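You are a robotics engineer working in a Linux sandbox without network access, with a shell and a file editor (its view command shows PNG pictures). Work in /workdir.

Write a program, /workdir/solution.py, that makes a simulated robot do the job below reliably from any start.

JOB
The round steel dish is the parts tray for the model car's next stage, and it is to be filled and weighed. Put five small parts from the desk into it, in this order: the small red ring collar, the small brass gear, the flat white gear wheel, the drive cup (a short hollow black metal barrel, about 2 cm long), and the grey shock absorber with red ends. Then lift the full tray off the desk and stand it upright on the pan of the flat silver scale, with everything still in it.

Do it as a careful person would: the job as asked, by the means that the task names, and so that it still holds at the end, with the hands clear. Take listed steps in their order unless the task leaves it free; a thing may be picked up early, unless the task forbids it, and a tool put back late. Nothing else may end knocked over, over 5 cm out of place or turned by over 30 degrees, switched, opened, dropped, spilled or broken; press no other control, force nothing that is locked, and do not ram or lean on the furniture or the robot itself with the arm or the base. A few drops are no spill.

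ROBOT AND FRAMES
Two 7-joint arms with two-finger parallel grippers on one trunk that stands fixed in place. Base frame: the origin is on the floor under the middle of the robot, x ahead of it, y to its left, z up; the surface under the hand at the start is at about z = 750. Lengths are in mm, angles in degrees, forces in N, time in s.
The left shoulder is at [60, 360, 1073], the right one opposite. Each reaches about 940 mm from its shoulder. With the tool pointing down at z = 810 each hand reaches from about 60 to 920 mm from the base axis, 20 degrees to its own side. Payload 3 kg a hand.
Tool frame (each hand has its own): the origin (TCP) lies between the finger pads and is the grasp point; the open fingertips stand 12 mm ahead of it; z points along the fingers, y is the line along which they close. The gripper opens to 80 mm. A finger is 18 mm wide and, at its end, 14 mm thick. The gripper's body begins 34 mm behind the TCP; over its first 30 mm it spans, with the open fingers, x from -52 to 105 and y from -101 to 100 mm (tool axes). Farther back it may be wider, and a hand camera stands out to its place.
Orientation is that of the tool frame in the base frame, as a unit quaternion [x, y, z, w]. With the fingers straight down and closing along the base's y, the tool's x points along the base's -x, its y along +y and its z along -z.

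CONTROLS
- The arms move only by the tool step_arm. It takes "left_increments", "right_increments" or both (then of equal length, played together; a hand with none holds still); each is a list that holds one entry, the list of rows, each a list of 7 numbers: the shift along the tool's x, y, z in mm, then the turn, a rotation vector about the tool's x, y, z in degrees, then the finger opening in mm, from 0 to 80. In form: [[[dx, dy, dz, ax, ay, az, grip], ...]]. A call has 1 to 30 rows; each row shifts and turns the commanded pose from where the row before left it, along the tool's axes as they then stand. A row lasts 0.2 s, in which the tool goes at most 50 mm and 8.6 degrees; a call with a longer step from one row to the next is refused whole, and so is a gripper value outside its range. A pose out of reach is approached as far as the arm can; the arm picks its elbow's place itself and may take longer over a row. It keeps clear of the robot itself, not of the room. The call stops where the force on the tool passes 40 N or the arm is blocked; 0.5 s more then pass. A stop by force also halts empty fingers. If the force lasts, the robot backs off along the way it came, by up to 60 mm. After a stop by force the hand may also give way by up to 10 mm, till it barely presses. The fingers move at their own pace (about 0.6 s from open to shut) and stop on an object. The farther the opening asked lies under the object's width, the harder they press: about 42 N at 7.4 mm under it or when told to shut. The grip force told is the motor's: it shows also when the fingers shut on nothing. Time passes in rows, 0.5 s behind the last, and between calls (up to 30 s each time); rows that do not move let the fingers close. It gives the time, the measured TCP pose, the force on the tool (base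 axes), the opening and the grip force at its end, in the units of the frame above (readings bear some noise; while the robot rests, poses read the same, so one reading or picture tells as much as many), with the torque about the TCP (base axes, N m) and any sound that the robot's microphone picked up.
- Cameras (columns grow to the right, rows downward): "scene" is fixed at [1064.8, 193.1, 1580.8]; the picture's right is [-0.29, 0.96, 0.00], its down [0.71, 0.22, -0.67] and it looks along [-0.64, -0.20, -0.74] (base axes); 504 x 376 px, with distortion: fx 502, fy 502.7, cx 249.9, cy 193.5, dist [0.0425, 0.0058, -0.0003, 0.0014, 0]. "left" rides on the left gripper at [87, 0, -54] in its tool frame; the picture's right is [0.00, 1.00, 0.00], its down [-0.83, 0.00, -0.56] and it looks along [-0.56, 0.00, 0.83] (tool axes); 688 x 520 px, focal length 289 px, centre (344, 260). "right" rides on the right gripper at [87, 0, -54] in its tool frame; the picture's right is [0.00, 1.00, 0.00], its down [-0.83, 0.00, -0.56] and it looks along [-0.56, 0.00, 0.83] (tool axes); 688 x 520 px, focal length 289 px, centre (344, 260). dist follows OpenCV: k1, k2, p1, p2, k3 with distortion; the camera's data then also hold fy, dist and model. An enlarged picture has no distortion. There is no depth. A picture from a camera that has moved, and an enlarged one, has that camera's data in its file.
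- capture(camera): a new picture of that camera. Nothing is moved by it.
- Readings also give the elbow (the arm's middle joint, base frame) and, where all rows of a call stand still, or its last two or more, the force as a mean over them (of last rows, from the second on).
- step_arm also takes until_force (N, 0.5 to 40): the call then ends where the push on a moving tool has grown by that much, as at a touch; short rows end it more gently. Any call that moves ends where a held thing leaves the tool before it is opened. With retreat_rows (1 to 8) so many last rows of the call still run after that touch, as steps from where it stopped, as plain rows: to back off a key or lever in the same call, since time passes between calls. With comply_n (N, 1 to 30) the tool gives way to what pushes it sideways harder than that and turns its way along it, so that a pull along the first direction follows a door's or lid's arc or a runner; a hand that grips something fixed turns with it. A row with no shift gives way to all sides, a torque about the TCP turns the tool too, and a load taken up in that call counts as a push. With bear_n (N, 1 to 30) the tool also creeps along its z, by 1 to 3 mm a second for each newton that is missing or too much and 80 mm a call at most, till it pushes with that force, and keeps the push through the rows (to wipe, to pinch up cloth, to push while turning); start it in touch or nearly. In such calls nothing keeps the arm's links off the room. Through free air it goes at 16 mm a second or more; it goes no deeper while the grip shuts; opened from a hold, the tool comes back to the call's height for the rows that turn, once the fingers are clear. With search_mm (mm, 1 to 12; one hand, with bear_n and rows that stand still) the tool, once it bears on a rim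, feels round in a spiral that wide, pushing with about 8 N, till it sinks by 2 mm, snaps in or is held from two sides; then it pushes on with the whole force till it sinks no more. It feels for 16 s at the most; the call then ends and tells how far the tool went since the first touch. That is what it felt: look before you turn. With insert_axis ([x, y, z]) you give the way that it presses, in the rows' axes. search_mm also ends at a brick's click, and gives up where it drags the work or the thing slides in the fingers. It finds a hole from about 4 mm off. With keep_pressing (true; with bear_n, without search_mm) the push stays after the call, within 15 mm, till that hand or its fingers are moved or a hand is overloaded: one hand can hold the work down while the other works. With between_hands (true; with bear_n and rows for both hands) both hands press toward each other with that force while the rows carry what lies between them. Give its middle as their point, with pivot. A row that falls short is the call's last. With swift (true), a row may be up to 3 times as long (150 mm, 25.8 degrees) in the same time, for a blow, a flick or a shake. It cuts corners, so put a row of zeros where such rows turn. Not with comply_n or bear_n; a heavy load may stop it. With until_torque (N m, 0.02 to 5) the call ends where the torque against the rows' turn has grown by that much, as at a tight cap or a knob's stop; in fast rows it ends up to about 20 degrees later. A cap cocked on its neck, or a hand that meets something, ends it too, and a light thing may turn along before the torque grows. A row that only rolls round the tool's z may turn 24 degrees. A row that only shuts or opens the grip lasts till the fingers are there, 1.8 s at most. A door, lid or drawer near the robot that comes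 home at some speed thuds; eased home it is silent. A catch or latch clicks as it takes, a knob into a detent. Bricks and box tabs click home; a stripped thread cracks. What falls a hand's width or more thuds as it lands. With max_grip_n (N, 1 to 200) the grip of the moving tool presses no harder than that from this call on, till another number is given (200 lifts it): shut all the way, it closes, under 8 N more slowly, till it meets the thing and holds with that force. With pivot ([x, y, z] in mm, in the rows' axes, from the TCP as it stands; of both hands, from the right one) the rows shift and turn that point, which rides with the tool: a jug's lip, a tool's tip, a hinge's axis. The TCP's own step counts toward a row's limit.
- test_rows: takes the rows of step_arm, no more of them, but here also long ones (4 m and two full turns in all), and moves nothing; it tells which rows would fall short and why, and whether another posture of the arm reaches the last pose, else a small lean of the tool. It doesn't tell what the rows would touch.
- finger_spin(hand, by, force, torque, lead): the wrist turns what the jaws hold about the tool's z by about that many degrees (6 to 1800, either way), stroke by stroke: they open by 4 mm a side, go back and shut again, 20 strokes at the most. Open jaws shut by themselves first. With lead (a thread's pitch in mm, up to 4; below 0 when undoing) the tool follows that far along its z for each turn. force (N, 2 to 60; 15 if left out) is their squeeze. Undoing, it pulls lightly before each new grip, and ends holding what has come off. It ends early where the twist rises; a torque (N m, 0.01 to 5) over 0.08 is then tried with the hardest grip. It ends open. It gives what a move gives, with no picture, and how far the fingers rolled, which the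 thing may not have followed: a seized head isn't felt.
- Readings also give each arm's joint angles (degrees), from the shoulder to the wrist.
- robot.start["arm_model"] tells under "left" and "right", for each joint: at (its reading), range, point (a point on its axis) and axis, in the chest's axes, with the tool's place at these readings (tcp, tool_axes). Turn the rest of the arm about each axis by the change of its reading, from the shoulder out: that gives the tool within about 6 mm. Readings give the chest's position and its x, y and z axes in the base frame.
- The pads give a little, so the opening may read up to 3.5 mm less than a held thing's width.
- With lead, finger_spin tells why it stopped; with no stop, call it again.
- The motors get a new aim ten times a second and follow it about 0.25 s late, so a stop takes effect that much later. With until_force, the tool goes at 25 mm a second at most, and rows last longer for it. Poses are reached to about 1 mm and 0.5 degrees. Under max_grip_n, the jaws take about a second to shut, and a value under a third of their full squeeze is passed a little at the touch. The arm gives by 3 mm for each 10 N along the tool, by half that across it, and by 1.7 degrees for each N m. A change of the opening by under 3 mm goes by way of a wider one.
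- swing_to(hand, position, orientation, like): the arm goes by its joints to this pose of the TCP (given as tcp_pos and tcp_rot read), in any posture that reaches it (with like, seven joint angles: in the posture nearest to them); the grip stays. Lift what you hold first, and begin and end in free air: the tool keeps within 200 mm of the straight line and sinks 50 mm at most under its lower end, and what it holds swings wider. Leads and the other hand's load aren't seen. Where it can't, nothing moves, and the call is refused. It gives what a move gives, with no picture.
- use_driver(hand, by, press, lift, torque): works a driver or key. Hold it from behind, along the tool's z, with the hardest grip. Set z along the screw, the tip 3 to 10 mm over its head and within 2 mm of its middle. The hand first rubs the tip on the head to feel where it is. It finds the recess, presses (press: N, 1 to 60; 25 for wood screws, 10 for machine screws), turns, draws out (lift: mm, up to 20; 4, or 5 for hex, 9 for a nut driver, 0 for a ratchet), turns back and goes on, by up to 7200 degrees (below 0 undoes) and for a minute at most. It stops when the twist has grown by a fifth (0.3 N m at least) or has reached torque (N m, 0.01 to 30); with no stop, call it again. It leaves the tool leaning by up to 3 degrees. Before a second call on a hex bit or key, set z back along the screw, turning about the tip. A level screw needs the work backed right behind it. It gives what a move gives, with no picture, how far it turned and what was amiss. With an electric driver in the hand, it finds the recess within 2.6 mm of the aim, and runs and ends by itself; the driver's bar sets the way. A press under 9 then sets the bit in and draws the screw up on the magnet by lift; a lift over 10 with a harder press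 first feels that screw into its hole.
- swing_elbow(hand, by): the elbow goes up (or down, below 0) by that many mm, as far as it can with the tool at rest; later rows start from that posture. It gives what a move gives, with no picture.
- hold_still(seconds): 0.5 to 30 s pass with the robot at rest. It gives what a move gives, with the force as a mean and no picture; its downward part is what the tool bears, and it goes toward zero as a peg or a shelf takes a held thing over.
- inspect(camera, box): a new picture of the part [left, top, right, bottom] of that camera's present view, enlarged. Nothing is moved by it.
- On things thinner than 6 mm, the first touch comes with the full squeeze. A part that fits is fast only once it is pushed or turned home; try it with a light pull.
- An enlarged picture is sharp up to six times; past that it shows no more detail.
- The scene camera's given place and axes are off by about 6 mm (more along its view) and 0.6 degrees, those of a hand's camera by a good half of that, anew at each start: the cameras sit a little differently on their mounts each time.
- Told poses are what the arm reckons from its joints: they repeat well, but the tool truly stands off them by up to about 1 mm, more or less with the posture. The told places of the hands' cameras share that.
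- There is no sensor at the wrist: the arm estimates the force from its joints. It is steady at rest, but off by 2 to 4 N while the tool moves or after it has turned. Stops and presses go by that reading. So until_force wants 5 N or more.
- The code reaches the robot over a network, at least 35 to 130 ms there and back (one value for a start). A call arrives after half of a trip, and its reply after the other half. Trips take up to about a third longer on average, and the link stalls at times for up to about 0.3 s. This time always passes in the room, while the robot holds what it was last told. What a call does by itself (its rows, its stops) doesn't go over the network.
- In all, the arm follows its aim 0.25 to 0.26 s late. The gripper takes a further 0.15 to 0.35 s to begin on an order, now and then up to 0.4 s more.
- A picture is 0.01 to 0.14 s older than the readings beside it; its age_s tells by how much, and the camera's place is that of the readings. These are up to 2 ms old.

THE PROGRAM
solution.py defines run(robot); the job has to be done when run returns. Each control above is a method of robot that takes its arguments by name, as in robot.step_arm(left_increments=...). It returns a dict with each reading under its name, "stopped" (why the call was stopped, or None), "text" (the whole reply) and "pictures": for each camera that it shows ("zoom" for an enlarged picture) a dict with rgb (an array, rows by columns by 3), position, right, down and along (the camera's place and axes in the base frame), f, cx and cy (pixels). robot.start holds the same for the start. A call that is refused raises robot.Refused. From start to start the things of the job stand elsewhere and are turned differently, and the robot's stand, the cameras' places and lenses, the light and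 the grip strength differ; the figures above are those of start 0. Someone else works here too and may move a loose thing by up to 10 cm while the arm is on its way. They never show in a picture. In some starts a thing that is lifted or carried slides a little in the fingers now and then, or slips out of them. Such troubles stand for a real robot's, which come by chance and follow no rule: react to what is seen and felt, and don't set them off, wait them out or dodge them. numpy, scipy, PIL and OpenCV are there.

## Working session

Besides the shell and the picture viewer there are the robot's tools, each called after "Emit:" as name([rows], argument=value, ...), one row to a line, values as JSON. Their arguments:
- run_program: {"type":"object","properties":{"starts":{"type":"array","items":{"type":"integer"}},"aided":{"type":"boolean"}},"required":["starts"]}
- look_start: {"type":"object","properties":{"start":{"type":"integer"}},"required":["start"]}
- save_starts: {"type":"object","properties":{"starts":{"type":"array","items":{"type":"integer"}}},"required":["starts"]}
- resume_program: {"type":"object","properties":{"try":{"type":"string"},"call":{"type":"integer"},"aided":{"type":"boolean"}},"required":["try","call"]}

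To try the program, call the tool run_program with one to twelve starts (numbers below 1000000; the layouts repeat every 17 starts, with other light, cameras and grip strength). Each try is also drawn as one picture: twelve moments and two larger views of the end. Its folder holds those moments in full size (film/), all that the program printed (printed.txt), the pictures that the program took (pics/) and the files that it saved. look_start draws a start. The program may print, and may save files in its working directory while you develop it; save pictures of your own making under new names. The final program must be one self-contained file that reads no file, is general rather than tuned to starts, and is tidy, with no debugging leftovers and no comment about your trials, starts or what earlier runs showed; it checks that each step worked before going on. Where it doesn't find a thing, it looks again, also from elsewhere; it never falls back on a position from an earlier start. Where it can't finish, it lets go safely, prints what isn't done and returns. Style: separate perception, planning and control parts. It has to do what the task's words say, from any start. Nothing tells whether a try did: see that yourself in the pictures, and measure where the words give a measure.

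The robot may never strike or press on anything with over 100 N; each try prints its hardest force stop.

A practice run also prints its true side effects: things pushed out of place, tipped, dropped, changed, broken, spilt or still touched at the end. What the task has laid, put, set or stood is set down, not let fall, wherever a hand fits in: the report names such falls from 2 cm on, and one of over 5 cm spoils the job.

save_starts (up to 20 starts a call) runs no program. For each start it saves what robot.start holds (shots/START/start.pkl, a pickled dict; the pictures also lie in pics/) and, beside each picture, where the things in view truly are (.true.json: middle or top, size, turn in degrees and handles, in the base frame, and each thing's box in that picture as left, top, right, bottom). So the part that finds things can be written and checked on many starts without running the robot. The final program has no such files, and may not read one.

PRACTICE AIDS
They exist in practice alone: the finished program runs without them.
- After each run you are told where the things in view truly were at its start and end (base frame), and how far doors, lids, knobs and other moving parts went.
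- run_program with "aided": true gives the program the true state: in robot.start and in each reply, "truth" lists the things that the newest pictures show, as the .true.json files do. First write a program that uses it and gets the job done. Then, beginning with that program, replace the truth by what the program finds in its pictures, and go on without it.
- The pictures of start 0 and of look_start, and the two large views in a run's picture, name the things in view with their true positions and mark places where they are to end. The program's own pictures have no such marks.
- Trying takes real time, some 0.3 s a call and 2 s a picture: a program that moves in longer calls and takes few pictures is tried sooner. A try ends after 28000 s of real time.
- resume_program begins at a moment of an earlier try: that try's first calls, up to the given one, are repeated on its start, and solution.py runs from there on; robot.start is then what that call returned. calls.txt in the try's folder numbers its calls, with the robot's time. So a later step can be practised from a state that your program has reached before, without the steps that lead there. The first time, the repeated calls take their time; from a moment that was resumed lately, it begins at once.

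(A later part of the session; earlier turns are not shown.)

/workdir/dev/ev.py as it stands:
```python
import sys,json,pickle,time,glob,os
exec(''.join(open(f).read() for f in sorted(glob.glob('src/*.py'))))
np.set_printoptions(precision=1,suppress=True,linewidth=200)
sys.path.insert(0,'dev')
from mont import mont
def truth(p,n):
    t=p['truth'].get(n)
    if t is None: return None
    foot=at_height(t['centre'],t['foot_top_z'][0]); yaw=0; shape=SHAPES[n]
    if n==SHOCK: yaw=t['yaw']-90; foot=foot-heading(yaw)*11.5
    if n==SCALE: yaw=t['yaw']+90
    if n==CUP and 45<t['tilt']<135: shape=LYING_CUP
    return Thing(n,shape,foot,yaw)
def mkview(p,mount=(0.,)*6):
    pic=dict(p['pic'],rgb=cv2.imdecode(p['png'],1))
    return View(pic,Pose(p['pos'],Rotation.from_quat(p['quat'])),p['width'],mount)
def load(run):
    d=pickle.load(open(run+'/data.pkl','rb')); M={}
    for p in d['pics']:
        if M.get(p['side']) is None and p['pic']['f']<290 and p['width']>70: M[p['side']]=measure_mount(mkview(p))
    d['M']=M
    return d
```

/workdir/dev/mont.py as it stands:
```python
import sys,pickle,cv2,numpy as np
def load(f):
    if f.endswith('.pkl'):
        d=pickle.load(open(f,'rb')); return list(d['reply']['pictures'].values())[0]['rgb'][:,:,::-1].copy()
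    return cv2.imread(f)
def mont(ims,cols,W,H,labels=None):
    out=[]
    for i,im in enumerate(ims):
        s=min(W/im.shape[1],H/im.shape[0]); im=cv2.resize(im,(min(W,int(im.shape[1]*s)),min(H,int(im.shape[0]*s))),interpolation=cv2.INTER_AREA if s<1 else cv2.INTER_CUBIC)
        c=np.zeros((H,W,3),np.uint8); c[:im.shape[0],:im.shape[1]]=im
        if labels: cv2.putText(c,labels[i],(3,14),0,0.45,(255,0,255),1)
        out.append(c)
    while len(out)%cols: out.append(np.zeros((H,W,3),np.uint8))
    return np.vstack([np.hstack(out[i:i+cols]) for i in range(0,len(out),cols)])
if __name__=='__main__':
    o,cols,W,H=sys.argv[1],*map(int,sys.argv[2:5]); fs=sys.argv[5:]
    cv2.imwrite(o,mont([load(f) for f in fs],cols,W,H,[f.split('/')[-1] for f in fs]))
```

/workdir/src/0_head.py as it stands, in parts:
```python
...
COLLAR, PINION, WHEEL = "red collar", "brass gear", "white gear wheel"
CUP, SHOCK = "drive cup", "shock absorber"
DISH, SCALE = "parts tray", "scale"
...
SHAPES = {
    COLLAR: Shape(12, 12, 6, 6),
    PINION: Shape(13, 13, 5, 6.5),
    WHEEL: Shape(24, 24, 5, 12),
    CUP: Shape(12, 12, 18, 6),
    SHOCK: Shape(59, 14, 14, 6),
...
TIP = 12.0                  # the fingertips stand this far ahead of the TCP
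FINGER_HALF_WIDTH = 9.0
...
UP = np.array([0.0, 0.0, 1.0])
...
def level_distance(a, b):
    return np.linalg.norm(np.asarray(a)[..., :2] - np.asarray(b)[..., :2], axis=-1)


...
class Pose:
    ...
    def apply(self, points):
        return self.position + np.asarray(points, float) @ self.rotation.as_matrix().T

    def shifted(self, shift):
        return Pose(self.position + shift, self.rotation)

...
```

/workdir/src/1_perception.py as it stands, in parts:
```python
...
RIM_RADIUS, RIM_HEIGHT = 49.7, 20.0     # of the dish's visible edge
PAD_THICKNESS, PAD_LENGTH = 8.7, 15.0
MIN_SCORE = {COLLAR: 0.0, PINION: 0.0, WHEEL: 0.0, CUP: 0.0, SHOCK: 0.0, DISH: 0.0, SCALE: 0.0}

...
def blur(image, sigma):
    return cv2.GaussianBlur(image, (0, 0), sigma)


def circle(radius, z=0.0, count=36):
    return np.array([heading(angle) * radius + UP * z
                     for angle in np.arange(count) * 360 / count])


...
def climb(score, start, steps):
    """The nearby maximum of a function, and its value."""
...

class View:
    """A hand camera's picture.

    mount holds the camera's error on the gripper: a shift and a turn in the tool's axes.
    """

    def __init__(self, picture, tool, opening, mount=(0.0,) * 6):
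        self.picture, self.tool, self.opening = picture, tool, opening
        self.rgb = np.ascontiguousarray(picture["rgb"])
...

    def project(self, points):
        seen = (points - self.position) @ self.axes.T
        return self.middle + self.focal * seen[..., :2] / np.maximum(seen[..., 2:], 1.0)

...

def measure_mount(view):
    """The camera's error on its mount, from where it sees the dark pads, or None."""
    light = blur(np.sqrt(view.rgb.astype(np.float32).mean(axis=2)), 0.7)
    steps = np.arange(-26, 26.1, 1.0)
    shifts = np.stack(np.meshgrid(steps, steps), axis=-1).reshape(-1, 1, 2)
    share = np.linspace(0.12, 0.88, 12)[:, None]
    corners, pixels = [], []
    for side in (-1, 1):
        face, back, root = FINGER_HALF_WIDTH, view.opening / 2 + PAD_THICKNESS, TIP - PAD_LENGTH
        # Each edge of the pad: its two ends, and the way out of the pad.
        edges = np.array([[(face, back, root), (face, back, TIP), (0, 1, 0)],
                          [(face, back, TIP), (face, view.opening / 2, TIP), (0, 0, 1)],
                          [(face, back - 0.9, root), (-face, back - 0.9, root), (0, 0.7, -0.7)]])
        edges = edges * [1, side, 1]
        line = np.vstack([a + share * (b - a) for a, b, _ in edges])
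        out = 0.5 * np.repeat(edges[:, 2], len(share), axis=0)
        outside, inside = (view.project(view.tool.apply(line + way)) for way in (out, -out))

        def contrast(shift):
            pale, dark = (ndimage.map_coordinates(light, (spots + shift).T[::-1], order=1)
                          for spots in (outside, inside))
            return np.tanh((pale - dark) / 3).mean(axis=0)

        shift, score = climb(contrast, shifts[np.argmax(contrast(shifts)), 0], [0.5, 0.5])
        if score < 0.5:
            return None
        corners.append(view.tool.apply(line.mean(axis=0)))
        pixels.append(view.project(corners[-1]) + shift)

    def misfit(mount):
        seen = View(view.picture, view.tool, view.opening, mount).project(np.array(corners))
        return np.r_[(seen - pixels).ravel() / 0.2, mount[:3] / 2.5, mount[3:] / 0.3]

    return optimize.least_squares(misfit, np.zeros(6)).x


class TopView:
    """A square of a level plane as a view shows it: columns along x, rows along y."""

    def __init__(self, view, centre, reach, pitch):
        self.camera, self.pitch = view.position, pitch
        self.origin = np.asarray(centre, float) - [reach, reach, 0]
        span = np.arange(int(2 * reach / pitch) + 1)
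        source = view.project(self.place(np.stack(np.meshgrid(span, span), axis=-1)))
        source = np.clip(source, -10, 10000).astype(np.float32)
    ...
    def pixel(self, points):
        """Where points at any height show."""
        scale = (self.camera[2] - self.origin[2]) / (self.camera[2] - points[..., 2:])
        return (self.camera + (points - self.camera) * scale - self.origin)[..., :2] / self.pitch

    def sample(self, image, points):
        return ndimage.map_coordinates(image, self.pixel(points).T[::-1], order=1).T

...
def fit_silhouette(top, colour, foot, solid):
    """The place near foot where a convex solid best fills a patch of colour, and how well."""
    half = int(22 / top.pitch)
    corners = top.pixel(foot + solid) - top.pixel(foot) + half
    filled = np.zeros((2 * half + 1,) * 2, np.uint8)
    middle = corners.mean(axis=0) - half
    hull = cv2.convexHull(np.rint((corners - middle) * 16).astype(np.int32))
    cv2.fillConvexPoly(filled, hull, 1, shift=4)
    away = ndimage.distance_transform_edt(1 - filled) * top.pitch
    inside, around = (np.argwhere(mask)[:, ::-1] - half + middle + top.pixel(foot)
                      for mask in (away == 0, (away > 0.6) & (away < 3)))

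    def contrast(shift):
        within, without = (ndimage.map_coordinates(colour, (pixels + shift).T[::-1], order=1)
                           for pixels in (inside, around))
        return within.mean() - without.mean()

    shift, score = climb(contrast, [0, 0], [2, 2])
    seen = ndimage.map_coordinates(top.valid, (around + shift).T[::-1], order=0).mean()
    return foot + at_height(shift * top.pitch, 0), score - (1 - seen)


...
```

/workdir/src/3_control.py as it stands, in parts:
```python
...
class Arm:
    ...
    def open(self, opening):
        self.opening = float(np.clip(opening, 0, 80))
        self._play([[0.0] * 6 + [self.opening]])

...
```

```bash
cd /workdir && cat > dev/e1b.py <<'EOF'
exec(open('dev/ev.py').read())
ims=[];L=[]
for s,h in ((5,'right'),(5,'left'),(3,'right'),(0,'right')):
    d=pickle.load(open(f'shots/{s}/start.pkl','rb'))
    v=View(d['pictures'][h],Pose(np.array(d[h+'_tcp_pos']),Rotation.from_quat(d[h+'_tcp_rot'])),80)
    ims.append(v.rgb[:,:,::-1].copy()); L.append(f'{s} {h}')
cv2.imwrite('view/a1.png',mont(ims,2,688,520,L))
EOF
python3 dev/e1b.py
```

```text
(no output)
```

View /workdir/view/a1.png

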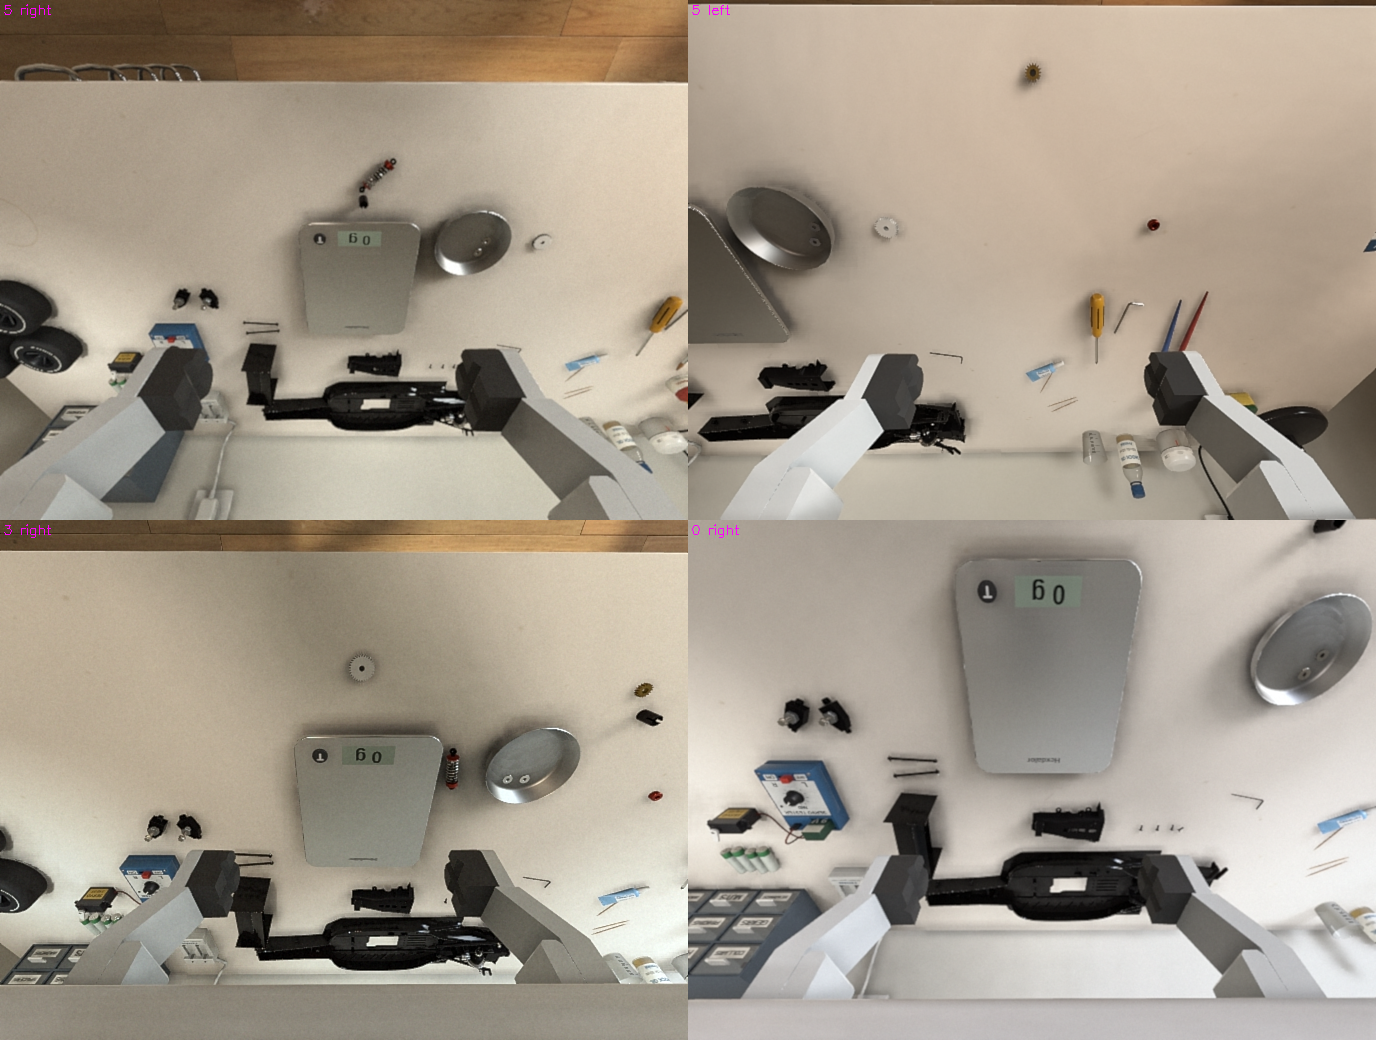

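```bash
cd /workdir && python3 - <<'EOF'
import re
s=open('src/1_perception.py').read()
s=s.replace('''"""The camera's error on its mount, from where it sees the dark pads, or None."""''','''"""The camera's error on its mount, from where it sees the dark pads, and how clearly."""''')
s=s.replace("    corners, pixels = [], []\n","    corners, pixels, scores = [], [], []\n")
s=s.replace("""        if score < 0.5:
            return None
""","        scores.append(score)\n")
s=s.replace("np.zeros(6)).x\n","np.zeros(6)).x, min(scores)\n")
open('src/1_perception.py','w').write(s)
s=open('dev/ev.py').read()
s=s[:s.index('def load(run)')]+'''def load(run):
    d=pickle.load(open(run+'/data.pkl','rb')); M={}; B={}
    for p in d['pics']:
        if p['pic']['f']<400 and p['pic']['cx']==344 and p['width']>70:
            m,s=measure_mount(mkview(p))
            if s>B.get(p['side'],-1): B[p['side']]=s; M[p['side']]=m
    d['M']=M; d['B']=B
    return d
'''
open('dev/ev.py','w').write(s)
EOF
cat > dev/e1.py <<'EOF'
exec(open('dev/ev.py').read())
A=[]
for s in range(17):
    d=pickle.load(open(f'shots/{s}/start.pkl','rb'))
    run=f'runs/005_start{s}'; D=load(run) if os.path.exists(run) else dict(M={},B={})
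    for h in ('left','right'):
        P=Pose(np.array(d[h+'_tcp_pos']),Rotation.from_quat(d[h+'_tcp_rot'])); p=d['pictures'][h]
        m,sc=measure_mount(View(p,P,80))
        print(s,h[0],p['rgb'].shape[:2],'f %.0f'%p['f'],p['cx'],P.rotation.inv().apply(p['position']-P.position),np.round(P.rotation.inv().apply(p['along']),2).tolist(),m,'%.2f'%sc,D['M'].get(h,''),'%.2f'%D['B'].get(h,0))
        A.append(m)
print(np.mean(A,0),np.std(A,0))
EOF
python3 dev/e1.py
```

```text
0 l (520, 688) f 289 344.0 [ 86.9   0.7 -52.4] [-0.56, -0.0, 0.83] [-0.6  0.2 -0.5 -0.1 -0.   0. ] 0.92  0.00
0 r (520, 688) f 289 344.0 [ 86.1  -0.4 -53.1] [-0.56, -0.0, 0.83] [-0.1 -0.  -3.3 -0.2 -0.1  0.1] 0.58  0.00
1 l (520, 688) f 289 344.0 [ 86.5   0.6 -52.5] [-0.56, -0.0, 0.83] [ 3.6 -0.1  0.4  0.3  0.1 -0.2] 0.88  0.00
1 r (520, 688) f 289 344.0 [ 86.8  -0.9 -52.9] [-0.56, 0.0, 0.83] [ 3.1  1.5 -0.5  0.   0.  -0.1] 0.93  0.00
2 l (520, 688) f 289 344.0 [ 86.7  -0.3 -52.6] [-0.56, -0.0, 0.83] [-6.  -2.2  5.  -0.   0.   0.1] 0.83  0.00
2 r (520, 688) f 289 344.0 [ 85.8   0.3 -53. ] [-0.56, -0.0, 0.83] [ 1.2  0.9  2.3 -0.1  0.1  0. ] 0.91  0.00
3 l (520, 688) f 289 344.0 [ 86.9   0.1 -52.7] [-0.56, 0.0, 0.83] [ 0.8  1.1 -2.6 -0.2 -0.   0.1] 0.90 [ 0.8  1.4 -2.7 -0.1 -0.   0. ] 0.86
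3 r (520, 688) f 289 344.0 [ 86.4  -0.7 -53.3] [-0.56, 0.0, 0.83] [ 1.3  1.1 -5.5 -0.2 -0.1  0.1] 0.76 [ 1.6  0.5 -6.  -0.2 -0.1  0.1] 0.77
4 l (520, 688) f 289 344.0 [ 86.6  -0.1 -52.6] [-0.56, -0.0, 0.83] [-2.1  1.6  3.7  0.1  0.  -0.1] 0.89  0.00
4 r (520, 688) f 289 344.0 [ 87.    0.3 -53.1] [-0.56, -0.0, 0.83] [-0.8 -0.8  1.3 -0.1  0.   0.1] 0.91  0.00
5 l (520, 688) f 289 344.0 [ 86.1  -0.2 -52.7] [-0.56, -0.0, 0.83] [ 0.1 -0.3  3.9 -0.2  0.1  0.2] 0.74 [ 0.3  0.   3.5 -0.3  0.1  0.2] 0.92
5 r (520, 688) f 289 344.0 [ 87.2   0.2 -53.2] [-0.56, -0.0, 0.83] [-10.2   1.8   5.4   3.4  -0.   -2.6] 0.35 [-11.6   1.8   5.7   4.   -0.1  -3.1] 0.40
6 l (520, 688) f 289 344.0 [ 86.1   0.1 -52.5] [-0.56, 0.0, 0.83] [ 6.1  2.6 -0.9 -0.1  0.1 -0. ] 0.90  0.00
6 r (520, 688) f 289 344.0 [ 87.4   0.2 -53.3] [-0.56, 0.0, 0.83] [ 1.5  1.7 -4.6 -0.1 -0.1 -0. ] 0.86  0.00
7 l (520, 688) f 289 344.0 [ 86.6   0.4 -52.9] [-0.56, -0.0, 0.83] [ 0.2  3.6  0.6 -0.2  0.   0. ] 0.93 [ 0.4  3.8  0.2 -0.3  0.   0. ] 0.91
7 r (520, 688) f 289 344.0 [ 86.9  -0.7 -53.3] [-0.56, -0.0, 0.83] [-1.3 -2.8  4.  -0.1  0.1  0.1] 0.74 [-1.  -3.4  3.2 -0.1  0.   0.2] 0.76
8 l (520, 688) f 289 344.0 [ 87.   -0.2 -52.1] [-0.56, 0.0, 0.83] [-5.  -0.1  9.2 -0.   0.1  0. ] 0.61  0.00
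8 r (520, 688) f 289 344.0 [ 85.5   0.  -53. ] [-0.56, -0.0, 0.83] [ 3.3  0.9  4.3 -0.2  0.1  0.1] 0.89  0.00
9 l (520, 688) f 289 344.0 [ 86.8   0.3 -52.5] [-0.56, -0.0, 0.83] [-3.4  2.1  4.3  0.1  0.  -0.1] 0.92  0.00
9 r (520, 688) f 289 344.0 [ 86.7  -0.6 -53.1] [-0.56, -0.0, 0.83] [ 1.3  0.7  3.1  0.1  0.1 -0.1] 0.91  0.00
10 l (520, 688) f 289 344.0 [ 86.7  -0.5 -52.4] [-0.56, 0.0, 0.83] [-7.9 -1.6  8.5  0.8  0.1 -0.4] 0.57  0.00
10 r (520, 688) f 289 344.0 [ 87.1   0.6 -53.4] [-0.56, 0.0, 0.83] [ 0.9 -1.7  1.1 -0.1  0.   0.1] 0.94  0.00
11 l (520, 688) f 289 344.0 [ 86.7   0.2 -52.5] [-0.56, 0.0, 0.83] [-3.4 -3.3  5.6  0.2  0.1 -0. ] 0.78 [-3.6 -3.2  5.4  0.2  0.1 -0. ] 0.84
11 r (520, 688) f 289 344.0 [ 86.1  -0.4 -52.9] [-0.56, 0.0, 0.83] [-4.2  3.   3.9 -0.1  0.  -0. ] 0.90 [-5.1  3.2  4.6 -0.1  0.  -0. ] 0.78
12 l (520, 688) f 289 344.0 [ 86.8   0.2 -52.6] [-0.56, -0.0, 0.83] [-3.4 -1.   3.2  0.1  0.  -0. ] 0.93  0.00
12 r (520, 688) f 289 344.0 [ 86.6  -0.8 -53. ] [-0.56, -0.0, 0.83] [-1.3  1.7  1.3 -0.1  0.   0. ] 0.92  0.00
13 l (520, 688) f 289 344.0 [ 86.    0.5 -52.3] [-0.56, -0.0, 0.83] [ 4.4 -4.3 -5.6  0.1 -0.   0.1] 0.79  0.00
13 r (520, 688) f 289 344.0 [ 87.2  -0.2 -53.3] [-0.56, -0.0, 0.83] [ 1.   1.3  1.4 -0.   0.  -0. ] 0.95  0.00
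14 l (520, 688) f 289 344.0 [ 86.5  -0.2 -52. ] [-0.56, -0.0, 0.83] [-8.3 -3.5  5.4  0.1 -0.   0.1] 0.75  0.00
14 r (520, 688) f 289 344.0 [ 87.    0.7 -53.1] [-0.56, 0.0, 0.83] [-1.6 -2.2  3.4  0.   0.   0.1] 0.87  0.00
15 l (520, 688) f 289 344.0 [ 86.7  -0.3 -52.2] [-0.56, -0.0, 0.83] [-2.1  2.   2.1 -0.4  0.   0.2] 0.89 [-2.3  2.4  2.3 -0.4  0.   0.2] 0.91
15 r (520, 688) f 289 344.0 [ 86.3   0.8 -53. ] [-0.56, -0.0, 0.83] [-0.8 -3.   4.5  0.   0.1  0.1] 0.79 [-1.  -3.5  3.8  0.1  0.1  0.1] 0.85
16 l (520, 688) f 289 344.0 [ 86.9   0.2 -52.6] [-0.56, 0.0, 0.83] [ 1.  -0.1  0.8  0.1  0.  -0.1] 0.95 [ 1.1 -0.1  0.4  0.1  0.  -0.1] 0.95
16 r (520, 688) f 289 344.0 [ 86.1  -0.8 -53.1] [-0.56, 0.0, 0.83] [ 2.2  1.  -4.4 -0.3 -0.1  0.2] 0.84 [ 1.7  1.  -4.8 -0.3 -0.1  0.2] 0.83
[-0.9  0.1  1.8  0.1  0.  -0.1] [3.6 2.  3.6 0.6 0.1 0.5]
```

```bash
cd /workdir && cat > dev/e1c.py <<'EOF'
exec(open('dev/ev.py').read())
for s in (3,7,16):
    d=pickle.load(open(f'runs/005_start{s}/data.pkl','rb'))
    for h in ('left','right'):
        A=np.array([np.r_[Rotation.from_quat(p['quat']).inv().apply(p['pic']['position']-p['pos']),57.3*Rotation.from_quat(p['quat']).inv().apply(p['pic']['right'])[[0,2]]] for p in d['pics'] if p['side']==h])
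        print(s,h,len(A),np.round(A.mean(0),2).tolist(),np.round(A.std(0),2).tolist(),np.round(np.ptp(A,axis=0),2).tolist())
print(d['pics'][5]['pos'].tolist(),d['pics'][5]['quat'].tolist(),{k:np.array(v).tolist() for k,v in d['pics'][5]['pic'].items()})
EOF
python3 dev/e1c.py
```

```text
3 left 24 [86.86, -0.11, -52.65, 0.11, 0.03] [0.19, 0.3, 0.31, 0.06, 0.07] [0.87, 1.11, 1.48, 0.33, 0.3]
3 right 13 [86.7, -0.08, -53.08, 0.14, -0.02] [0.59, 0.18, 0.15, 0.04, 0.1] [1.41, 0.78, 0.5, 0.11, 0.28]
7 left 18 [86.77, 0.22, -52.6, -0.08, -0.04] [0.2, 0.18, 0.14, 0.05, 0.09] [0.83, 0.63, 0.64, 0.17, 0.29]
7 right 12 [86.83, 0.04, -53.02, -0.07, 0.09] [0.36, 0.41, 0.24, 0.03, 0.06] [1.31, 1.41, 0.8, 0.09, 0.16]
16 left 15 [86.89, 0.07, -52.3, 0.06, -0.03] [0.17, 0.29, 0.2, 0.06, 0.06] [0.63, 0.88, 0.61, 0.19, 0.17]
16 right 15 [86.81, -0.5, -52.85, 0.05, -0.01] [0.5, 0.49, 0.21, 0.03, 0.05] [2.07, 1.9, 0.7, 0.13, 0.22]
[527.3, -229.9, 1076.2] [0.0, 1.0, 0.0, 0.0] {'position': [440.7, -230.7, 1128.9], 'right': [-0.001, 1.0, 0.0004], 'down': [0.8269, 0.0006, 0.5624], 'along': [0.5624, 0.0009, -0.8269], 'f': 289.4, 'cx': 344.0, 'cy': 260.0, 'age_s': 0.039}
```

```bash
cd /workdir && python3 - <<'EOF'
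s=open('src/1_perception.py').read()
a=s.index('def measure_mount'); b=s.index('class TopView')
s=s[:a]+'''def pad_edges(opening, side):
    """Points on the edges of a finger's pad, and the way out of it, in the tool frame."""
    face, back, root = FINGER_HALF_WIDTH, opening / 2 + PAD_THICKNESS, TIP - PAD_LENGTH
    edges = np.array([[(face, back, root), (face, back, TIP), (0, 1, 0)],
                      [(face, back, TIP), (face, opening / 2, TIP), (0, 0, 1)],
                      [(face, back - 0.9, root), (-face, back - 0.9, root), (0, 0.7, -0.7)]])
    edges = edges * [1, side, 1]
    share = np.linspace(0.12, 0.88, 10)[:, None]
    return (np.vstack([a + share * (b - a) for a, b, _ in edges]),
            np.repeat(edges[:, 2], len(share), axis=0))


def measure_mount(view):
    """The camera's error on its mount, from where it sees the dark pads, and how clearly."""
    light = blur(np.sqrt(view.rgb.astype(np.float32).mean(axis=2)), 0.7)
    pads = [pad_edges(view.opening, side) for side in (-1, 1)]

    def contrast(seen, line, out, shift=0.0):
        pale, dark = (sample(light, seen.project(view.tool.apply(line + way)) + shift)
                      for way in (out, -out))
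        return np.tanh((pale - dark) / 3).mean(axis=-1)

    def mounted(mount):
        return View(view.picture, view.tool, view.opening, mount)

    errors = np.array(list(itertools.product(np.arange(-15, 15.1, 1.0), repeat=3)))
    scores = sum(contrast(mounted(np.zeros(6)), line - errors[:, None], out) for line, out in pads)
    rough = mounted(np.r_[errors[np.argmax(scores)], 0, 0, 0])
    shifts, scores = zip(*(climb(lambda x: contrast(rough, line, out / 2, x), [0, 0], [1, 1])
                           for line, out in pads))
    middles = view.tool.apply([line.mean(axis=0) for line, _ in pads])
    pixels = rough.project(middles) + shifts

    def misfit(mount):
        return np.r_[(mounted(mount).project(middles) - pixels).ravel() / 0.2,
                     mount[:3] / 3.5, mount[3:] / 0.3]

    return optimize.least_squares(misfit, np.zeros(6)).x, min(scores)


'''+s[b:]
s=s.replace('''def circle(''','''def sample(image, pixels):
    return ndimage.map_coordinates(image, pixels.T[::-1], order=1).T


def circle(''')
s=s.replace("return ndimage.map_coordinates(image, self.pixel(points).T[::-1], order=1).T","return sample(image, self.pixel(points))")
s=s.replace('''        within, without = (ndimage.map_coordinates(colour, (pixels + shift).T[::-1], order=1)
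                           for pixels in (inside, around))
        return within.mean() - without.mean()
''','''        return sample(colour, inside + shift).mean() - sample(colour, around + shift).mean()
''')
s=s.replace("ndimage.map_coordinates(top.valid, (around + shift).T[::-1], order=0).mean()","sample(top.valid, around + shift).mean()")
open('src/1_perception.py','w').write(s)
EOF
sed -i "s/print(s,h\[0\].*/if sc<0.76 or D['M']: print(s,h[0],m,'%.2f'%sc,D['M'].get(h,''),'%.2f'%D['B'].get(h,0))/" dev/e1.py; time python3 dev/e1.py
```

```text
0 r [ 0.4 -0.  -2.4 -0.2 -0.   0.2] 0.65  0.00
3 l [ 0.3  1.1 -2.6 -0.1 -0.   0.1] 0.93 [ 0.2  1.4 -2.6 -0.1 -0.   0. ] 0.90
3 r [ 0.5  1.1 -5.4 -0.3 -0.1  0.2] 0.89 [ 0.6  0.5 -5.7 -0.2 -0.1  0.2] 0.89
5 l [ 0.6 -0.3  3.9 -0.3  0.   0.2] 0.76 [ 0.9  0.   3.5 -0.3  0.   0.2] 0.92
5 r [-9.1  3.   9.7  0.2  0.  -0.2] 0.91 [-9.   2.5  9.8  0.   0.  -0.1] 0.90
7 l [ 0.3  3.6  0.7 -0.2  0.   0.1] 0.93 [ 0.6  3.9  0.2 -0.3  0.   0.1] 0.91
7 r [-0.6 -2.8  4.  -0.2  0.   0.2] 0.71 [-0.5 -3.4  3.1 -0.2  0.   0.2] 0.76
10 l [-7.1 -1.3  8.  -0.2  0.   0.2] 0.59  0.00
11 l [-2.3 -3.4  5.4  0.1  0.  -0. ] 0.93 [-2.8 -3.3  5.2  0.1  0.  -0. ] 0.95
11 r [-3.5  3.1  3.7  0.   0.  -0.1] 0.92 [-4.3  3.3  4.5 -0.2  0.   0.1] 0.81
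15 l [-1.9  2.1  2.1 -0.5  0.   0.3] 0.89 [-1.8  2.5  2.1 -0.4  0.   0.2] 0.90
15 r [ 0.  -3.   4.4 -0.1  0.   0.1] 0.87 [-0.4 -3.5  3.8 -0.1  0.   0.1] 0.90
16 l [ 1.1 -0.1  0.8  0.1  0.  -0.1] 0.95 [ 1.2 -0.1  0.4  0.1  0.  -0.1] 0.95
16 r [ 1.6  1.1 -4.2 -0.2 -0.   0.1] 0.91 [ 1.1  1.  -4.6 -0.2 -0.   0.2] 0.91
[-0.6  0.1  1.9 -0.1  0.   0. ] [3.2 2.1 3.6 0.2 0.  0.1]
real	0m31.985s
user	0m29.067s
sys	0m2.923s
```

```bash
cd /workdir && (time python3 dev/e2.py dish runs/005* ; python3 dev/e2.py scale runs/005*) & cd /workdir; time python3 dev/e2.py parts runs/005* > /tmp/p.txt; wait; cat /tmp/p.txt
```

```text
('parts tray', 'desk') 74 med 0.91 err [1.6 0.  0.8] [1.5 1.  1. ] max [5.  3.2 2.8] low ['0.80 005_15:25', '0.80 005_15:18', '0.81 005_3:27'] []
('parts tray', 'far') 12 med 0.54 err [1.1 0.1 1. ] [2.2 1.8 0.8] max [4.4 3.7 2.5] low ['0.29 005_15:0', '0.41 005_15:5', '0.49 005_16:0'] []
('parts tray', 'raised') 6 med 0.86 err [0.2 0.8 1.8] [0.8 1.  0.6] max [1.5 1.6 2.7] low ['0.82 005_3:36', '0.84 005_15:29', '0.84 005_7:29'] []
0.3091937239452075 s per call
('scale', 'desk') 6 med -1.00 err [ 0.3 -0.8  2.1] [1.9 1.8 0.5] max [2.1 2.5 2.6] low ['-1.00 005_11:27', '-1.00 005_15:27', '-1.00 005_7:27'] []
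('scale', 'far') 8 med 0.58 err [ 2.  -0.1 -0.1] [2.  1.2 0.4] max [5.7 1.7 0.9] low ['-1.00 005_15:28', '-1.00 005_5:28', '0.54 005_5:5'] []
FALSE scale ['0.53 005_16:0 [497.0, 690.0]', "0.45 005_11:27 ['parts tra']", '0.41 005_3:30 [796.0, 81.0]', "0.40 005_15:27 ['parts tra']", '0.39 005_3:35 [800.0, 86.0]', "0.36 005_15:28 ['red colla']"]
2.881960226939275 s per call
('brass gear', 'desk') 6 med 0.79 err [ 1.5 -0.1  0. ] [0.7 0.5 0. ] max [2.4 1.  0. ] low ['0.78 005_16:13', '0.79 005_3:13', '0.79 005_15:13'] []
('brass gear', 'far') 9 med 0.72 err [ 0.1 -0.1  0. ] [0.4 1.2 0. ] max [0.7 1.9 0. ] low ['0.50 005_5:1', '0.52 005_7:2', '0.64 005_16:1'] []
('brass gear', 'raised') 38 med 0.76 err [ 0.4 -0.   0. ] [0.9 0.9 0. ] max [2.2 2.2 0. ] low ['0.61 005_15:21', '0.63 005_3:15', '0.67 005_3:26'] []
('drive cup', 'desk') 8 med 0.88 err [ 2.  -0.1  0. ] [0.6 0.6 0. ] max [2.8 1.2 0. ] low ['0.71 005_5:19', '0.86 005_3:19', '0.87 005_7:19'] []
('drive cup', 'far') 7 med 0.92 err [0.4 0.5 0. ] [1.4 1.4 0. ] max [2.8 2.3 0. ] low ['0.81 005_5:7', '0.84 005_7:7', '0.90 005_3:1'] []
('drive cup', 'raised') 26 med 0.77 err [ 0.8 -0.2  0. ] [1.7 0.9 0. ] max [3.4 2.7 0. ] low ['0.55 005_5:25', '0.61 005_5:24', '0.64 005_5:29'] []
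('red collar', 'desk') 6 med 0.87 err [1.5 0.1 0. ] [0.5 0.3 0. ] max [2.3 0.7 0. ] low ['0.84 005_5:10', '0.85 005_15:10', '0.87 005_3:10'] []
('red collar', 'far') 8 med 0.78 err [ 1.3 -0.4  0. ] [0.9 1.8 0. ] max [2.2 3.4 0. ] low ['0.69 005_5:2', '0.70 005_7:1', '0.74 005_16:1'] []
('red collar', 'raised') 44 med 0.84 err [0.3 0.1 0. ] [0.9 0.8 0. ] max [1.8 2.  0. ] low ['0.78 005_3:26', '0.79 005_3:15', '0.80 005_15:24'] []
('shock absorber', 'desk') 9 med 0.79 err [ -0.1  -0.1 -59.9] [  1.    0.8 119.7] max [  1.9   1.7 180. ] low ['0.69 005_15:22', '0.69 005_3:22', '0.76 005_5:22'] []
('shock absorber', 'far') 7 med 0.77 err [ 0.5 -0.7 51. ] [ 1.1  1.2 81. ] max [  2.    3.2 179.8] low ['0.65 005_5:7', '0.67 005_15:1', '0.73 005_7:2'] []
('shock absorber', 'raised') 20 med 0.88 err [-0.2  0.2  0. ] [0.9 1.1 0.8] max [1.9 2.2 1.7] low ['0.82 005_15:24', '0.84 005_15:25', '0.85 005_3:27'] []
('white gear wheel', 'desk') 6 med 0.91 err [1.6 0.2 0. ] [1.  0.6 0. ] max [2.8 1.  0. ] low ['0.77 005_15:16', '0.83 005_16:16', '0.89 005_5:16'] []
('white gear wheel', 'far') 7 med 0.81 err [ 0.7 -0.1  0. ] [1.7 1.3 0. ] max [2.8 2.  0. ] low ['0.58 005_7:7', '0.67 005_5:1', '0.77 005_15:7'] []
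('white gear wheel', 'raised') 32 med 0.96 err [0.4 0.1 0. ] [0.9 0.8 0. ] max [1.9 2.5 0. ] low ['0.89 005_15:24', '0.91 005_15:21', '0.93 005_7:24'] []
FALSE red collar ['0.89 005_5:8 [865.0, -508.0]', '0.86 005_7:8 [817.0, -456.0]', '0.45 005_16:4 [817.0, 458.0]', '0.45 005_7:4 [835.0, 556.0]', '0.43 005_5:4 [870.0, 503.0]', '0.41 005_7:4 [821.0, 556.0]']
FALSE white gear wheel ['0.51 005_7:8 [861.0, -483.0]', "0.45 005_3:26 ['white gea']", '0.45 005_11:6 [493.0, -426.0]', "0.45 005_16:25 ['parts tra']", "0.44 005_15:25 ['parts tra']", "0.43 005_7:25 ['parts tra']"]
FALSE drive cup ['0.64 005_7:8 [842.0, -456.0]', '0.64 005_7:8 [842.0, -456.0]', '0.62 005_15:8 [824.0, -457.0]', '0.62 005_11:8 [801.0, -415.0]', '0.62 005_3:8 [798.0, -370.0]', '0.62 005_3:8 [801.0, -405.0]']
FALSE shock absorber ["0.59 005_3:27 ['brass gea']", "0.58 005_3:36 ['white gea']", "0.56 005_7:25 ['white gea']", "0.56 005_7:24 ['white gea']", "0.56 005_11:29 ['white gea']", "0.55 005_3:26 ['brass gea']"]
FALSE brass gear ['0.69 005_16:4 [785.0, 315.0]', '0.69 005_11:4 [888.0, 362.0]', '0.69 005_5:4 [835.0, 362.0]', '0.68 005_16:3 [785.0, 315.0]', '0.68 005_3:4 [886.0, 416.0]', '0.68 005_7:4 [786.0, 414.0]']
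0.49711865186691284 s per call
real	0m29.454s
user	0m27.127s
sys	0m1.738s

real	1m2.343s
user	0m59.566s
sys	0m1.795s
```

```bash
cd /workdir && python3 - <<'EOF'
s=open('dev/ev.py').read()
s=s[:s.index('def load(run)')]+'''import hashlib,inspect
_src=open('src/1_perception.py').read(); _key=hashlib.md5((_src[_src.index('def pad_edges'):_src.index('class TopView')]+''.join(l for l in _src.split('\\n') if l.startswith('PAD'))).encode()).hexdigest()[:8]
def load(run):
    d=pickle.load(open(run+'/data.pkl','rb')); M={}; B={}; c=f'/tmp/m_{_key}_{os.path.basename(run)}.pkl'
    if os.path.exists(c): M,B=pickle.load(open(c,'rb'))
    else:
        for p in d['pics']:
            if p['pic']['f']<400 and p['pic']['cx']==344 and p['width']>70 and B.get(p['side'],-1)<0.8:
                m,s=measure_mount(mkview(p))
                if s>B.get(p['side'],-1): B[p['side']]=s; M[p['side']]=m
        pickle.dump((M,B),open(c,'wb'))
    d['M']=M; d['B']=B
    return d
'''
open('dev/ev.py','w').write(s)
EOF
cat > dev/e3.py <<'EOF'
exec(open('dev/ev.py').read())
O=[]
for run in sys.argv[1:]:
    d=load(run)
    for nm,i,a in d['calls']:
        if nm not in('find_parts','find_dish') or i<0: continue
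        p=d['pics'][i]; v=mkview(p,d['M'][p['side']]); c,reach=a[0],a[1]
        far=v.position[2]>1000
        if not far: reach=min(reach,60)
        res=globals()[nm](v,c,reach); res=[res] if isinstance(res,Thing) else (res or [])
        for n in SHAPES:
            t=truth(p,n)
            if t is None or n==SHOCK or abs(t.foot[2]-c[2])>1.5: continue
            hit=[r for r in res if r.name==n and level_distance(r.foot,t.foot)<6 and r.score>.5]
            if hit:
                b=max(hit,key=lambda r:r.score); h={DISH:RIM_HEIGHT,WHEEL:5}.get(n,t.shape.height/2)
                I=v.tool.rotation.inv()
                O.append((run+p['side'],n,far,I.apply(b.foot+UP*h-v.position),I.apply(t.foot+UP*h-v.position),I.apply(UP)))
pickle.dump(O,open('/tmp/O.pkl','wb'))
EOF
python3 dev/e3.py runs/005*; cat > dev/e4.py <<'EOF'
exec(open('dev/ev.py').read())
np.set_printoptions(precision=2)
O=pickle.load(open('/tmp/O.pkl','rb'))
R=np.array([o[3] for o in O]); T=np.array([o[4] for o in O]); U=np.array([o[5] for o in O]); N=np.array([o[1] for o in O]); K=np.array([o[0] for o in O]); far=np.array([o[2] for o in O])
def err(b,rot,dh,m=slice(None)):
    r=Rotation.from_rotvec(rot,degrees=True).apply(R[m]); t=T[m]-b+U[m]*(dh*(N[m]==DISH))[:,None]
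    return (r*((t*U[m]).sum(1)/(r*U[m]).sum(1))[:,None]-t)[:,:2]
w=np.where(far,.3,1)[:,None]
x=optimize.least_squares(lambda x:(err(x[:3],[0,0,0],x[3])*w).ravel(),np.zeros(4)).x; print(x)
e=err(x[:3],[0,0,0],x[3])
for n in set(N): print(n,e[(N==n)&~far].mean(0),e[(N==n)&~far].std(0),np.abs(e[(N==n)&~far]).max(0),'far',e[(N==n)&far].mean(0),e[(N==n)&far].std(0))
for k in sorted(set(K)):
    m=K==k
    y=optimize.least_squares(lambda y:np.r_[(err(y[:3],y[3:],x[3],m)*w[m]).ravel(),y[:3]/6,y[3:]/.7],np.zeros(6)).x
    print(k,m.sum(),e[m&~far].mean(0),y,err(y[:3],y[3:],x[3],m&~far).std(0))
EOF
python3 dev/e4.py
```

```text
[ 0.38  0.02 -2.64 -0.  ]
parts tray [-0.02 -0.05] [0.92 0.87] [2.74 2.3 ] far [0.27 0.06] [2.14 1.94]
brass gear [0.01 0.01] [0.88 0.82] [2.4  2.06] far [-0.61  0.54] [0.59 0.5 ]
red collar [-0.11  0.09] [0.78 0.72] [1.86 1.65] far [ 0.39 -0.21] [0.57 1.34]
drive cup [ 0.21 -0.17] [1.46 0.81] [3.67 2.81] far [-0.38  0.18] [0.96 1.08]
white gear wheel [-0.01  0.06] [0.84 0.78] [2.29 2.39] far [-0.03  0.08] [1.64 1.3 ]
runs/005_start11left 25 [-0.44 -0.37] [ 1.51 -0.2  -3.07 -0.16 -0.15 -0.22] [0.45 0.41]
runs/005_start11right 22 [0.53 0.59] [ 0.05 -0.28 -3.64  0.17  0.11 -0.12] [0.59 0.57]
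runs/005_start15left 20 [-0.55  0.36] [-0.58 -0.3  -1.75  0.02  0.22  0.02] [0.83 0.56]
runs/005_start15right 25 [-1.26 -1.56] [ 0.89  1.85 -1.33  0.13  0.01 -0.05] [0.78 0.56]
runs/005_start16left 20 [-0.16 -0.39] [ 0.62  0.6  -2.08 -0.01 -0.12  0.24] [0.15 0.43]
runs/005_start16right 27 [-0.1  0.5] [ 0.4   0.01 -2.67  0.14  0.03  0.11] [0.72 0.37]
runs/005_start3left 35 [-0.22  0.25] [ 0.72  0.06 -3.24  0.1   0.06  0.03] [0.48 0.53]
runs/005_start3right 24 [1.53 0.42] [-0.15 -0.49 -3.65  0.08 -0.17 -0.35] [0.57 0.5 ]
runs/005_start5left 20 [0.57 0.46] [ 0.26 -1.51 -2.6  -0.33 -0.15 -0.3 ] [0.44 0.31]
runs/005_start5right 26 [ 0.05 -0.1 ] [ 1.33  0.69 -3.77  0.26 -0.2  -0.12] [0.61 0.92]
runs/005_start7left 26 [ 0.59 -0.31] [-0.06  0.48 -2.61  0.07 -0.05 -0.02] [0.56 0.37]
runs/005_start7right 22 [-0.25  0.23] [-0.32  0.09 -3.05  0.15  0.36 -0.08] [1.13 0.59]
```

```bash
cd /workdir && python3 - <<'EOF'
s=open('src/1_perception.py').read()
a=s.index('class View:'); b=s.index('    def project(self, points)')
s=s[:a]+'''def told_mount(picture, tool):
    """The camera's pose in the tool frame, as the robot tells it."""
    axes = np.array([picture[key] for key in ("right", "down", "along")])
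    return Pose(tool.locate(picture["position"]),
                tool.rotation.inv() * Rotation.from_matrix(axes.T))


class View:
    """A hand camera's picture; mount is the camera's pose in the tool frame."""

    def __init__(self, picture, tool, opening, mount):
        self.picture, self.tool, self.opening = picture, tool, opening
        self.rgb = np.ascontiguousarray(picture["rgb"])
        self.focal = picture["f"]
        self.middle = np.array([picture["cx"], picture["cy"]]) - 0.5
        self.position = tool.apply(mount.position)
        self.axes = (tool.rotation * mount.rotation).as_matrix().T

'''+s[b:]
a=s.index('def pad_edges'); b=s.index('class TopView')
s=s[:a]+'''def pad_edges(opening, side):
    """Points on the edges of a finger's pad, and the way out of it, in the tool frame."""
    face, root, end, back = 9.4, -5.6, 9.4, opening / 2 + 8.7
    edges = np.array([[(face, back, root), (face, back, end), (0, 1, 0)],
                      [(face, back, end), (face, opening / 2, end), (0, 0, 1)],
                      [(face, back - 0.9, root), (-face, back - 0.9, root), (0, 0.7, -0.7)]])
    edges = edges * [1, side, 1]
    share = np.linspace(0.12, 0.88, 10)[:, None]
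    return (np.vstack([a + share * (b - a) for a, b, _ in edges]),
            np.repeat(edges[:, 2], len(share), axis=0))


def measure_mount(view):
    """The camera's true pose on the gripper, from where it sees the pads, and how clearly."""
    light = blur(np.sqrt(view.rgb.astype(np.float32).mean(axis=2)), 0.7)
    pads = [pad_edges(view.opening, side) for side in (-1, 1)]
    told = told_mount(view.picture, view.tool)

    def mount(error):
        return Pose(told.position + error[:3],
                    Rotation.from_rotvec(error[3:], degrees=True) * told.rotation)

    def project(error, points):
        seen = View(view.picture, view.tool, view.opening, mount(error))
        return seen.project(view.tool.apply(points))

    def contrast(error, line, out, shift=0.0):
        pale, dark = (sample(light, project(error, line + way) + shift) for way in (out, -out))
        return np.tanh((pale - dark) / 3).mean(axis=-1)

    offsets = np.array(list(itertools.product(np.arange(-15.0, 16.0), repeat=3)))
    scores = sum(contrast(np.zeros(6), line - offsets[:, None], out) for line, out in pads)
    rough = np.r_[offsets[np.argmax(scores)], 0, 0, 0]
    shifts, scores = zip(*(climb(lambda x: contrast(rough, line, out / 2, x), [0, 0], [1, 1])
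                           for line, out in pads))
    middles = np.array([line.mean(axis=0) for line, _ in pads])
    pixels = project(rough, middles) + shifts

    def misfit(error):
        return np.r_[(project(error, middles) - pixels).ravel() / 0.2,
                     error[:3] / 3.5, error[3:] / 0.3]

    return mount(optimize.least_squares(misfit, np.zeros(6)).x), min(scores)


'''+s[b:]
s=s.replace("PAD_THICKNESS, PAD_LENGTH = 8.7, 15.0\n","")
open('src/1_perception.py','w').write(s)
s=open('src/0_head.py').read()
s=s.replace('''    def shifted(self''','''    def locate(self, points):
        """Base-frame points in this pose's own frame."""
        return (np.asarray(points, float) - self.position) @ self.rotation.as_matrix()

    def shifted(self''')
open('src/0_head.py','w').write(s)
s=open('dev/ev.py').read()
s=s.replace("def mkview(p,mount=(0.,)*6):","def mkview(p,mount=None):").replace("    return View(pic,Pose(p['pos'],Rotation.from_quat(p['quat'])),p['width'],mount)","    P=Pose(p['pos'],Rotation.from_quat(p['quat']))\n    return View(pic,P,p['width'],mount or told_mount(pic,P))")
open('dev/ev.py','w').write(s)
EOF
python3 dev/e3.py runs/005*; python3 dev/e4.py
```

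```text
[ 0.13 -0.03 -0.31  0.06]
white gear wheel [0.06 0.08] [0.54 0.53] [1.21 1.17] far [-0.22 -0.06] [1.64 1.32]
red collar [-0.13  0.03] [0.53 0.57] [1.52 1.54] far [ 0.15 -0.32] [0.53 1.16]
parts tray [-0.03 -0.03] [0.87 0.61] [3.56 1.72] far [ 0.28 -0.  ] [2.1  2.13]
brass gear [-0.01  0.03] [0.68 0.5 ] [1.81 1.05] far [-0.69  0.35] [0.69 0.84]
drive cup [ 0.22 -0.13] [1.05 0.53] [2.18 1.22] far [-0.43 -0.03] [1.01 0.97]
runs/005_start11left 25 [-0.34 -0.07] [ 0.72 -0.53 -0.33 -0.12 -0.08 -0.31] [0.39 0.4 ]
runs/005_start11right 22 [0.08 0.67] [ 0.24 -0.16 -1.07  0.18  0.08  0.03] [0.65 0.42]
runs/005_start15left 19 [0.09 0.  ] [-0.04  0.07 -0.63  0.04  0.09  0.  ] [0.55 0.35]
runs/005_start15right 25 [-0.74 -0.24] [ 0.62  0.13 -0.23  0.05  0.06 -0.17] [0.92 0.48]
runs/005_start16left 20 [-0.34 -0.15] [ 0.71  0.16 -0.17 -0.01 -0.1   0.07] [0.24 0.29]
runs/005_start16right 27 [-0.43  0.09] [ 0.58  0.18 -0.3   0.05 -0.01  0.17] [0.46 0.36]
runs/005_start3left 35 [0.28 0.07] [-0.55  0.23 -0.28  0.08  0.12  0.14] [0.76 0.51]
runs/005_start3right 24 [1.07 0.19] [-0.13 -0.16 -0.95  0.06 -0.16 -0.16] [0.58 0.4 ]
runs/005_start5left 21 [ 0.15 -0.43] [ 0.65 -0.53 -0.64 -0.34 -0.16 -0.13] [0.44 0.35]
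runs/005_start5right 25 [0.52 0.25] [ 0.19  0.39 -0.9   0.29 -0.12 -0.06] [0.6  0.85]
runs/005_start7left 26 [-0.15 -0.54] [ 0.65  0.58 -0.23  0.02 -0.13  0.02] [0.51 0.3 ]
runs/005_start7right 22 [-0.3   0.03] [-0.39  0.23 -0.78  0.17  0.33 -0.13] [0.52 0.35]
```

```bash
cd /workdir && cat > dev/show.py <<'EOF'
# usage: show.py out cols W H run:idx ...
import sys,pickle,cv2,glob
sys.path.insert(0,'dev')
from mont import mont
o,cols,W,H=sys.argv[1],*map(int,sys.argv[2:5]); ims=[];L=[]; C={}
for a in sys.argv[5:]:
    if ':' not in a: ims.append(cv2.imread(a)); L.append(a[-24:]); continue
    r,idx=a.split(':'); n,s=r.split('_'); f=f'runs/{n}_start{s}/data.pkl'
    if f not in C: C={f:pickle.load(open(f,'rb'))}
    for i in idx.split(','):
        ims.append(cv2.imdecode(C[f]['pics'][int(i)]['png'],1)[:,:,::-1].copy()); L.append(f'{r}:{i}')
cv2.imwrite(o,mont(ims,cols,W,H,L))
EOF
python3 dev/show.py view/a2.png 4 400 300 005_11:27,29 005_15:27 005_7:27 005_5:27 005_16:27 005_3:30,34 $(for s in 1 2 3 4; do ls shots/$s/pics/*scene.png; done)
python3 - <<'EOF'
import pickle
for s in range(17):
    p=pickle.load(open(f'/workdir/shots/{s}/start.pkl','rb'))['pictures']['scene']; print(s,p['position'],p['f'],p['rgb'].shape,end=' | ')
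EOF
```

```text
0 [1064.8  193.1 1580.8] 502.0 (376, 504, 3) | 1 [ 989.9  702.7 1384.3] 465.2 (376, 504, 3) | 2 [ 782.1  839.2 1116. ] 508.0 (376, 504, 3) | 3 [ 986.4  509.1 1492.8] 437.1 (376, 504, 3) | 4 [1107.1  492.1 1529.7] 508.0 (376, 504, 3) | 5 [1056.6 -512.6 1363.3] 399.6 (376, 504, 3) | 6 [ 113.1  711.6 1355.7] 508.0 (376, 504, 3) | 7 [  69.6  662.6 1432.5] 508.0 (376, 504, 3) | 8 [ 589.9  995.  1066.5] 508.0 (376, 504, 3) | 9 [1023.4  643.  1441.2] 495.0 (376, 504, 3) | 10 [ 718.  1190.8 1159. ] 508.0 (376, 504, 3) | 11 [1089.1  335.9 1424. ] 508.0 (376, 504, 3) | 12 [ 805.5  824.3 1244.5] 440.5 (376, 504, 3) | 13 [1060.4  147.5 1571.7] 452.2 (376, 504, 3) | 14 [ 790.1  540.1 1621.5] 508.0 (376, 504, 3) | 15 [1079.3  475.4 1455.4] 508.0 (376, 504, 3) | 16 [ 911.5  538.3 1412.9] 422.1 (376, 504, 3) | 
```

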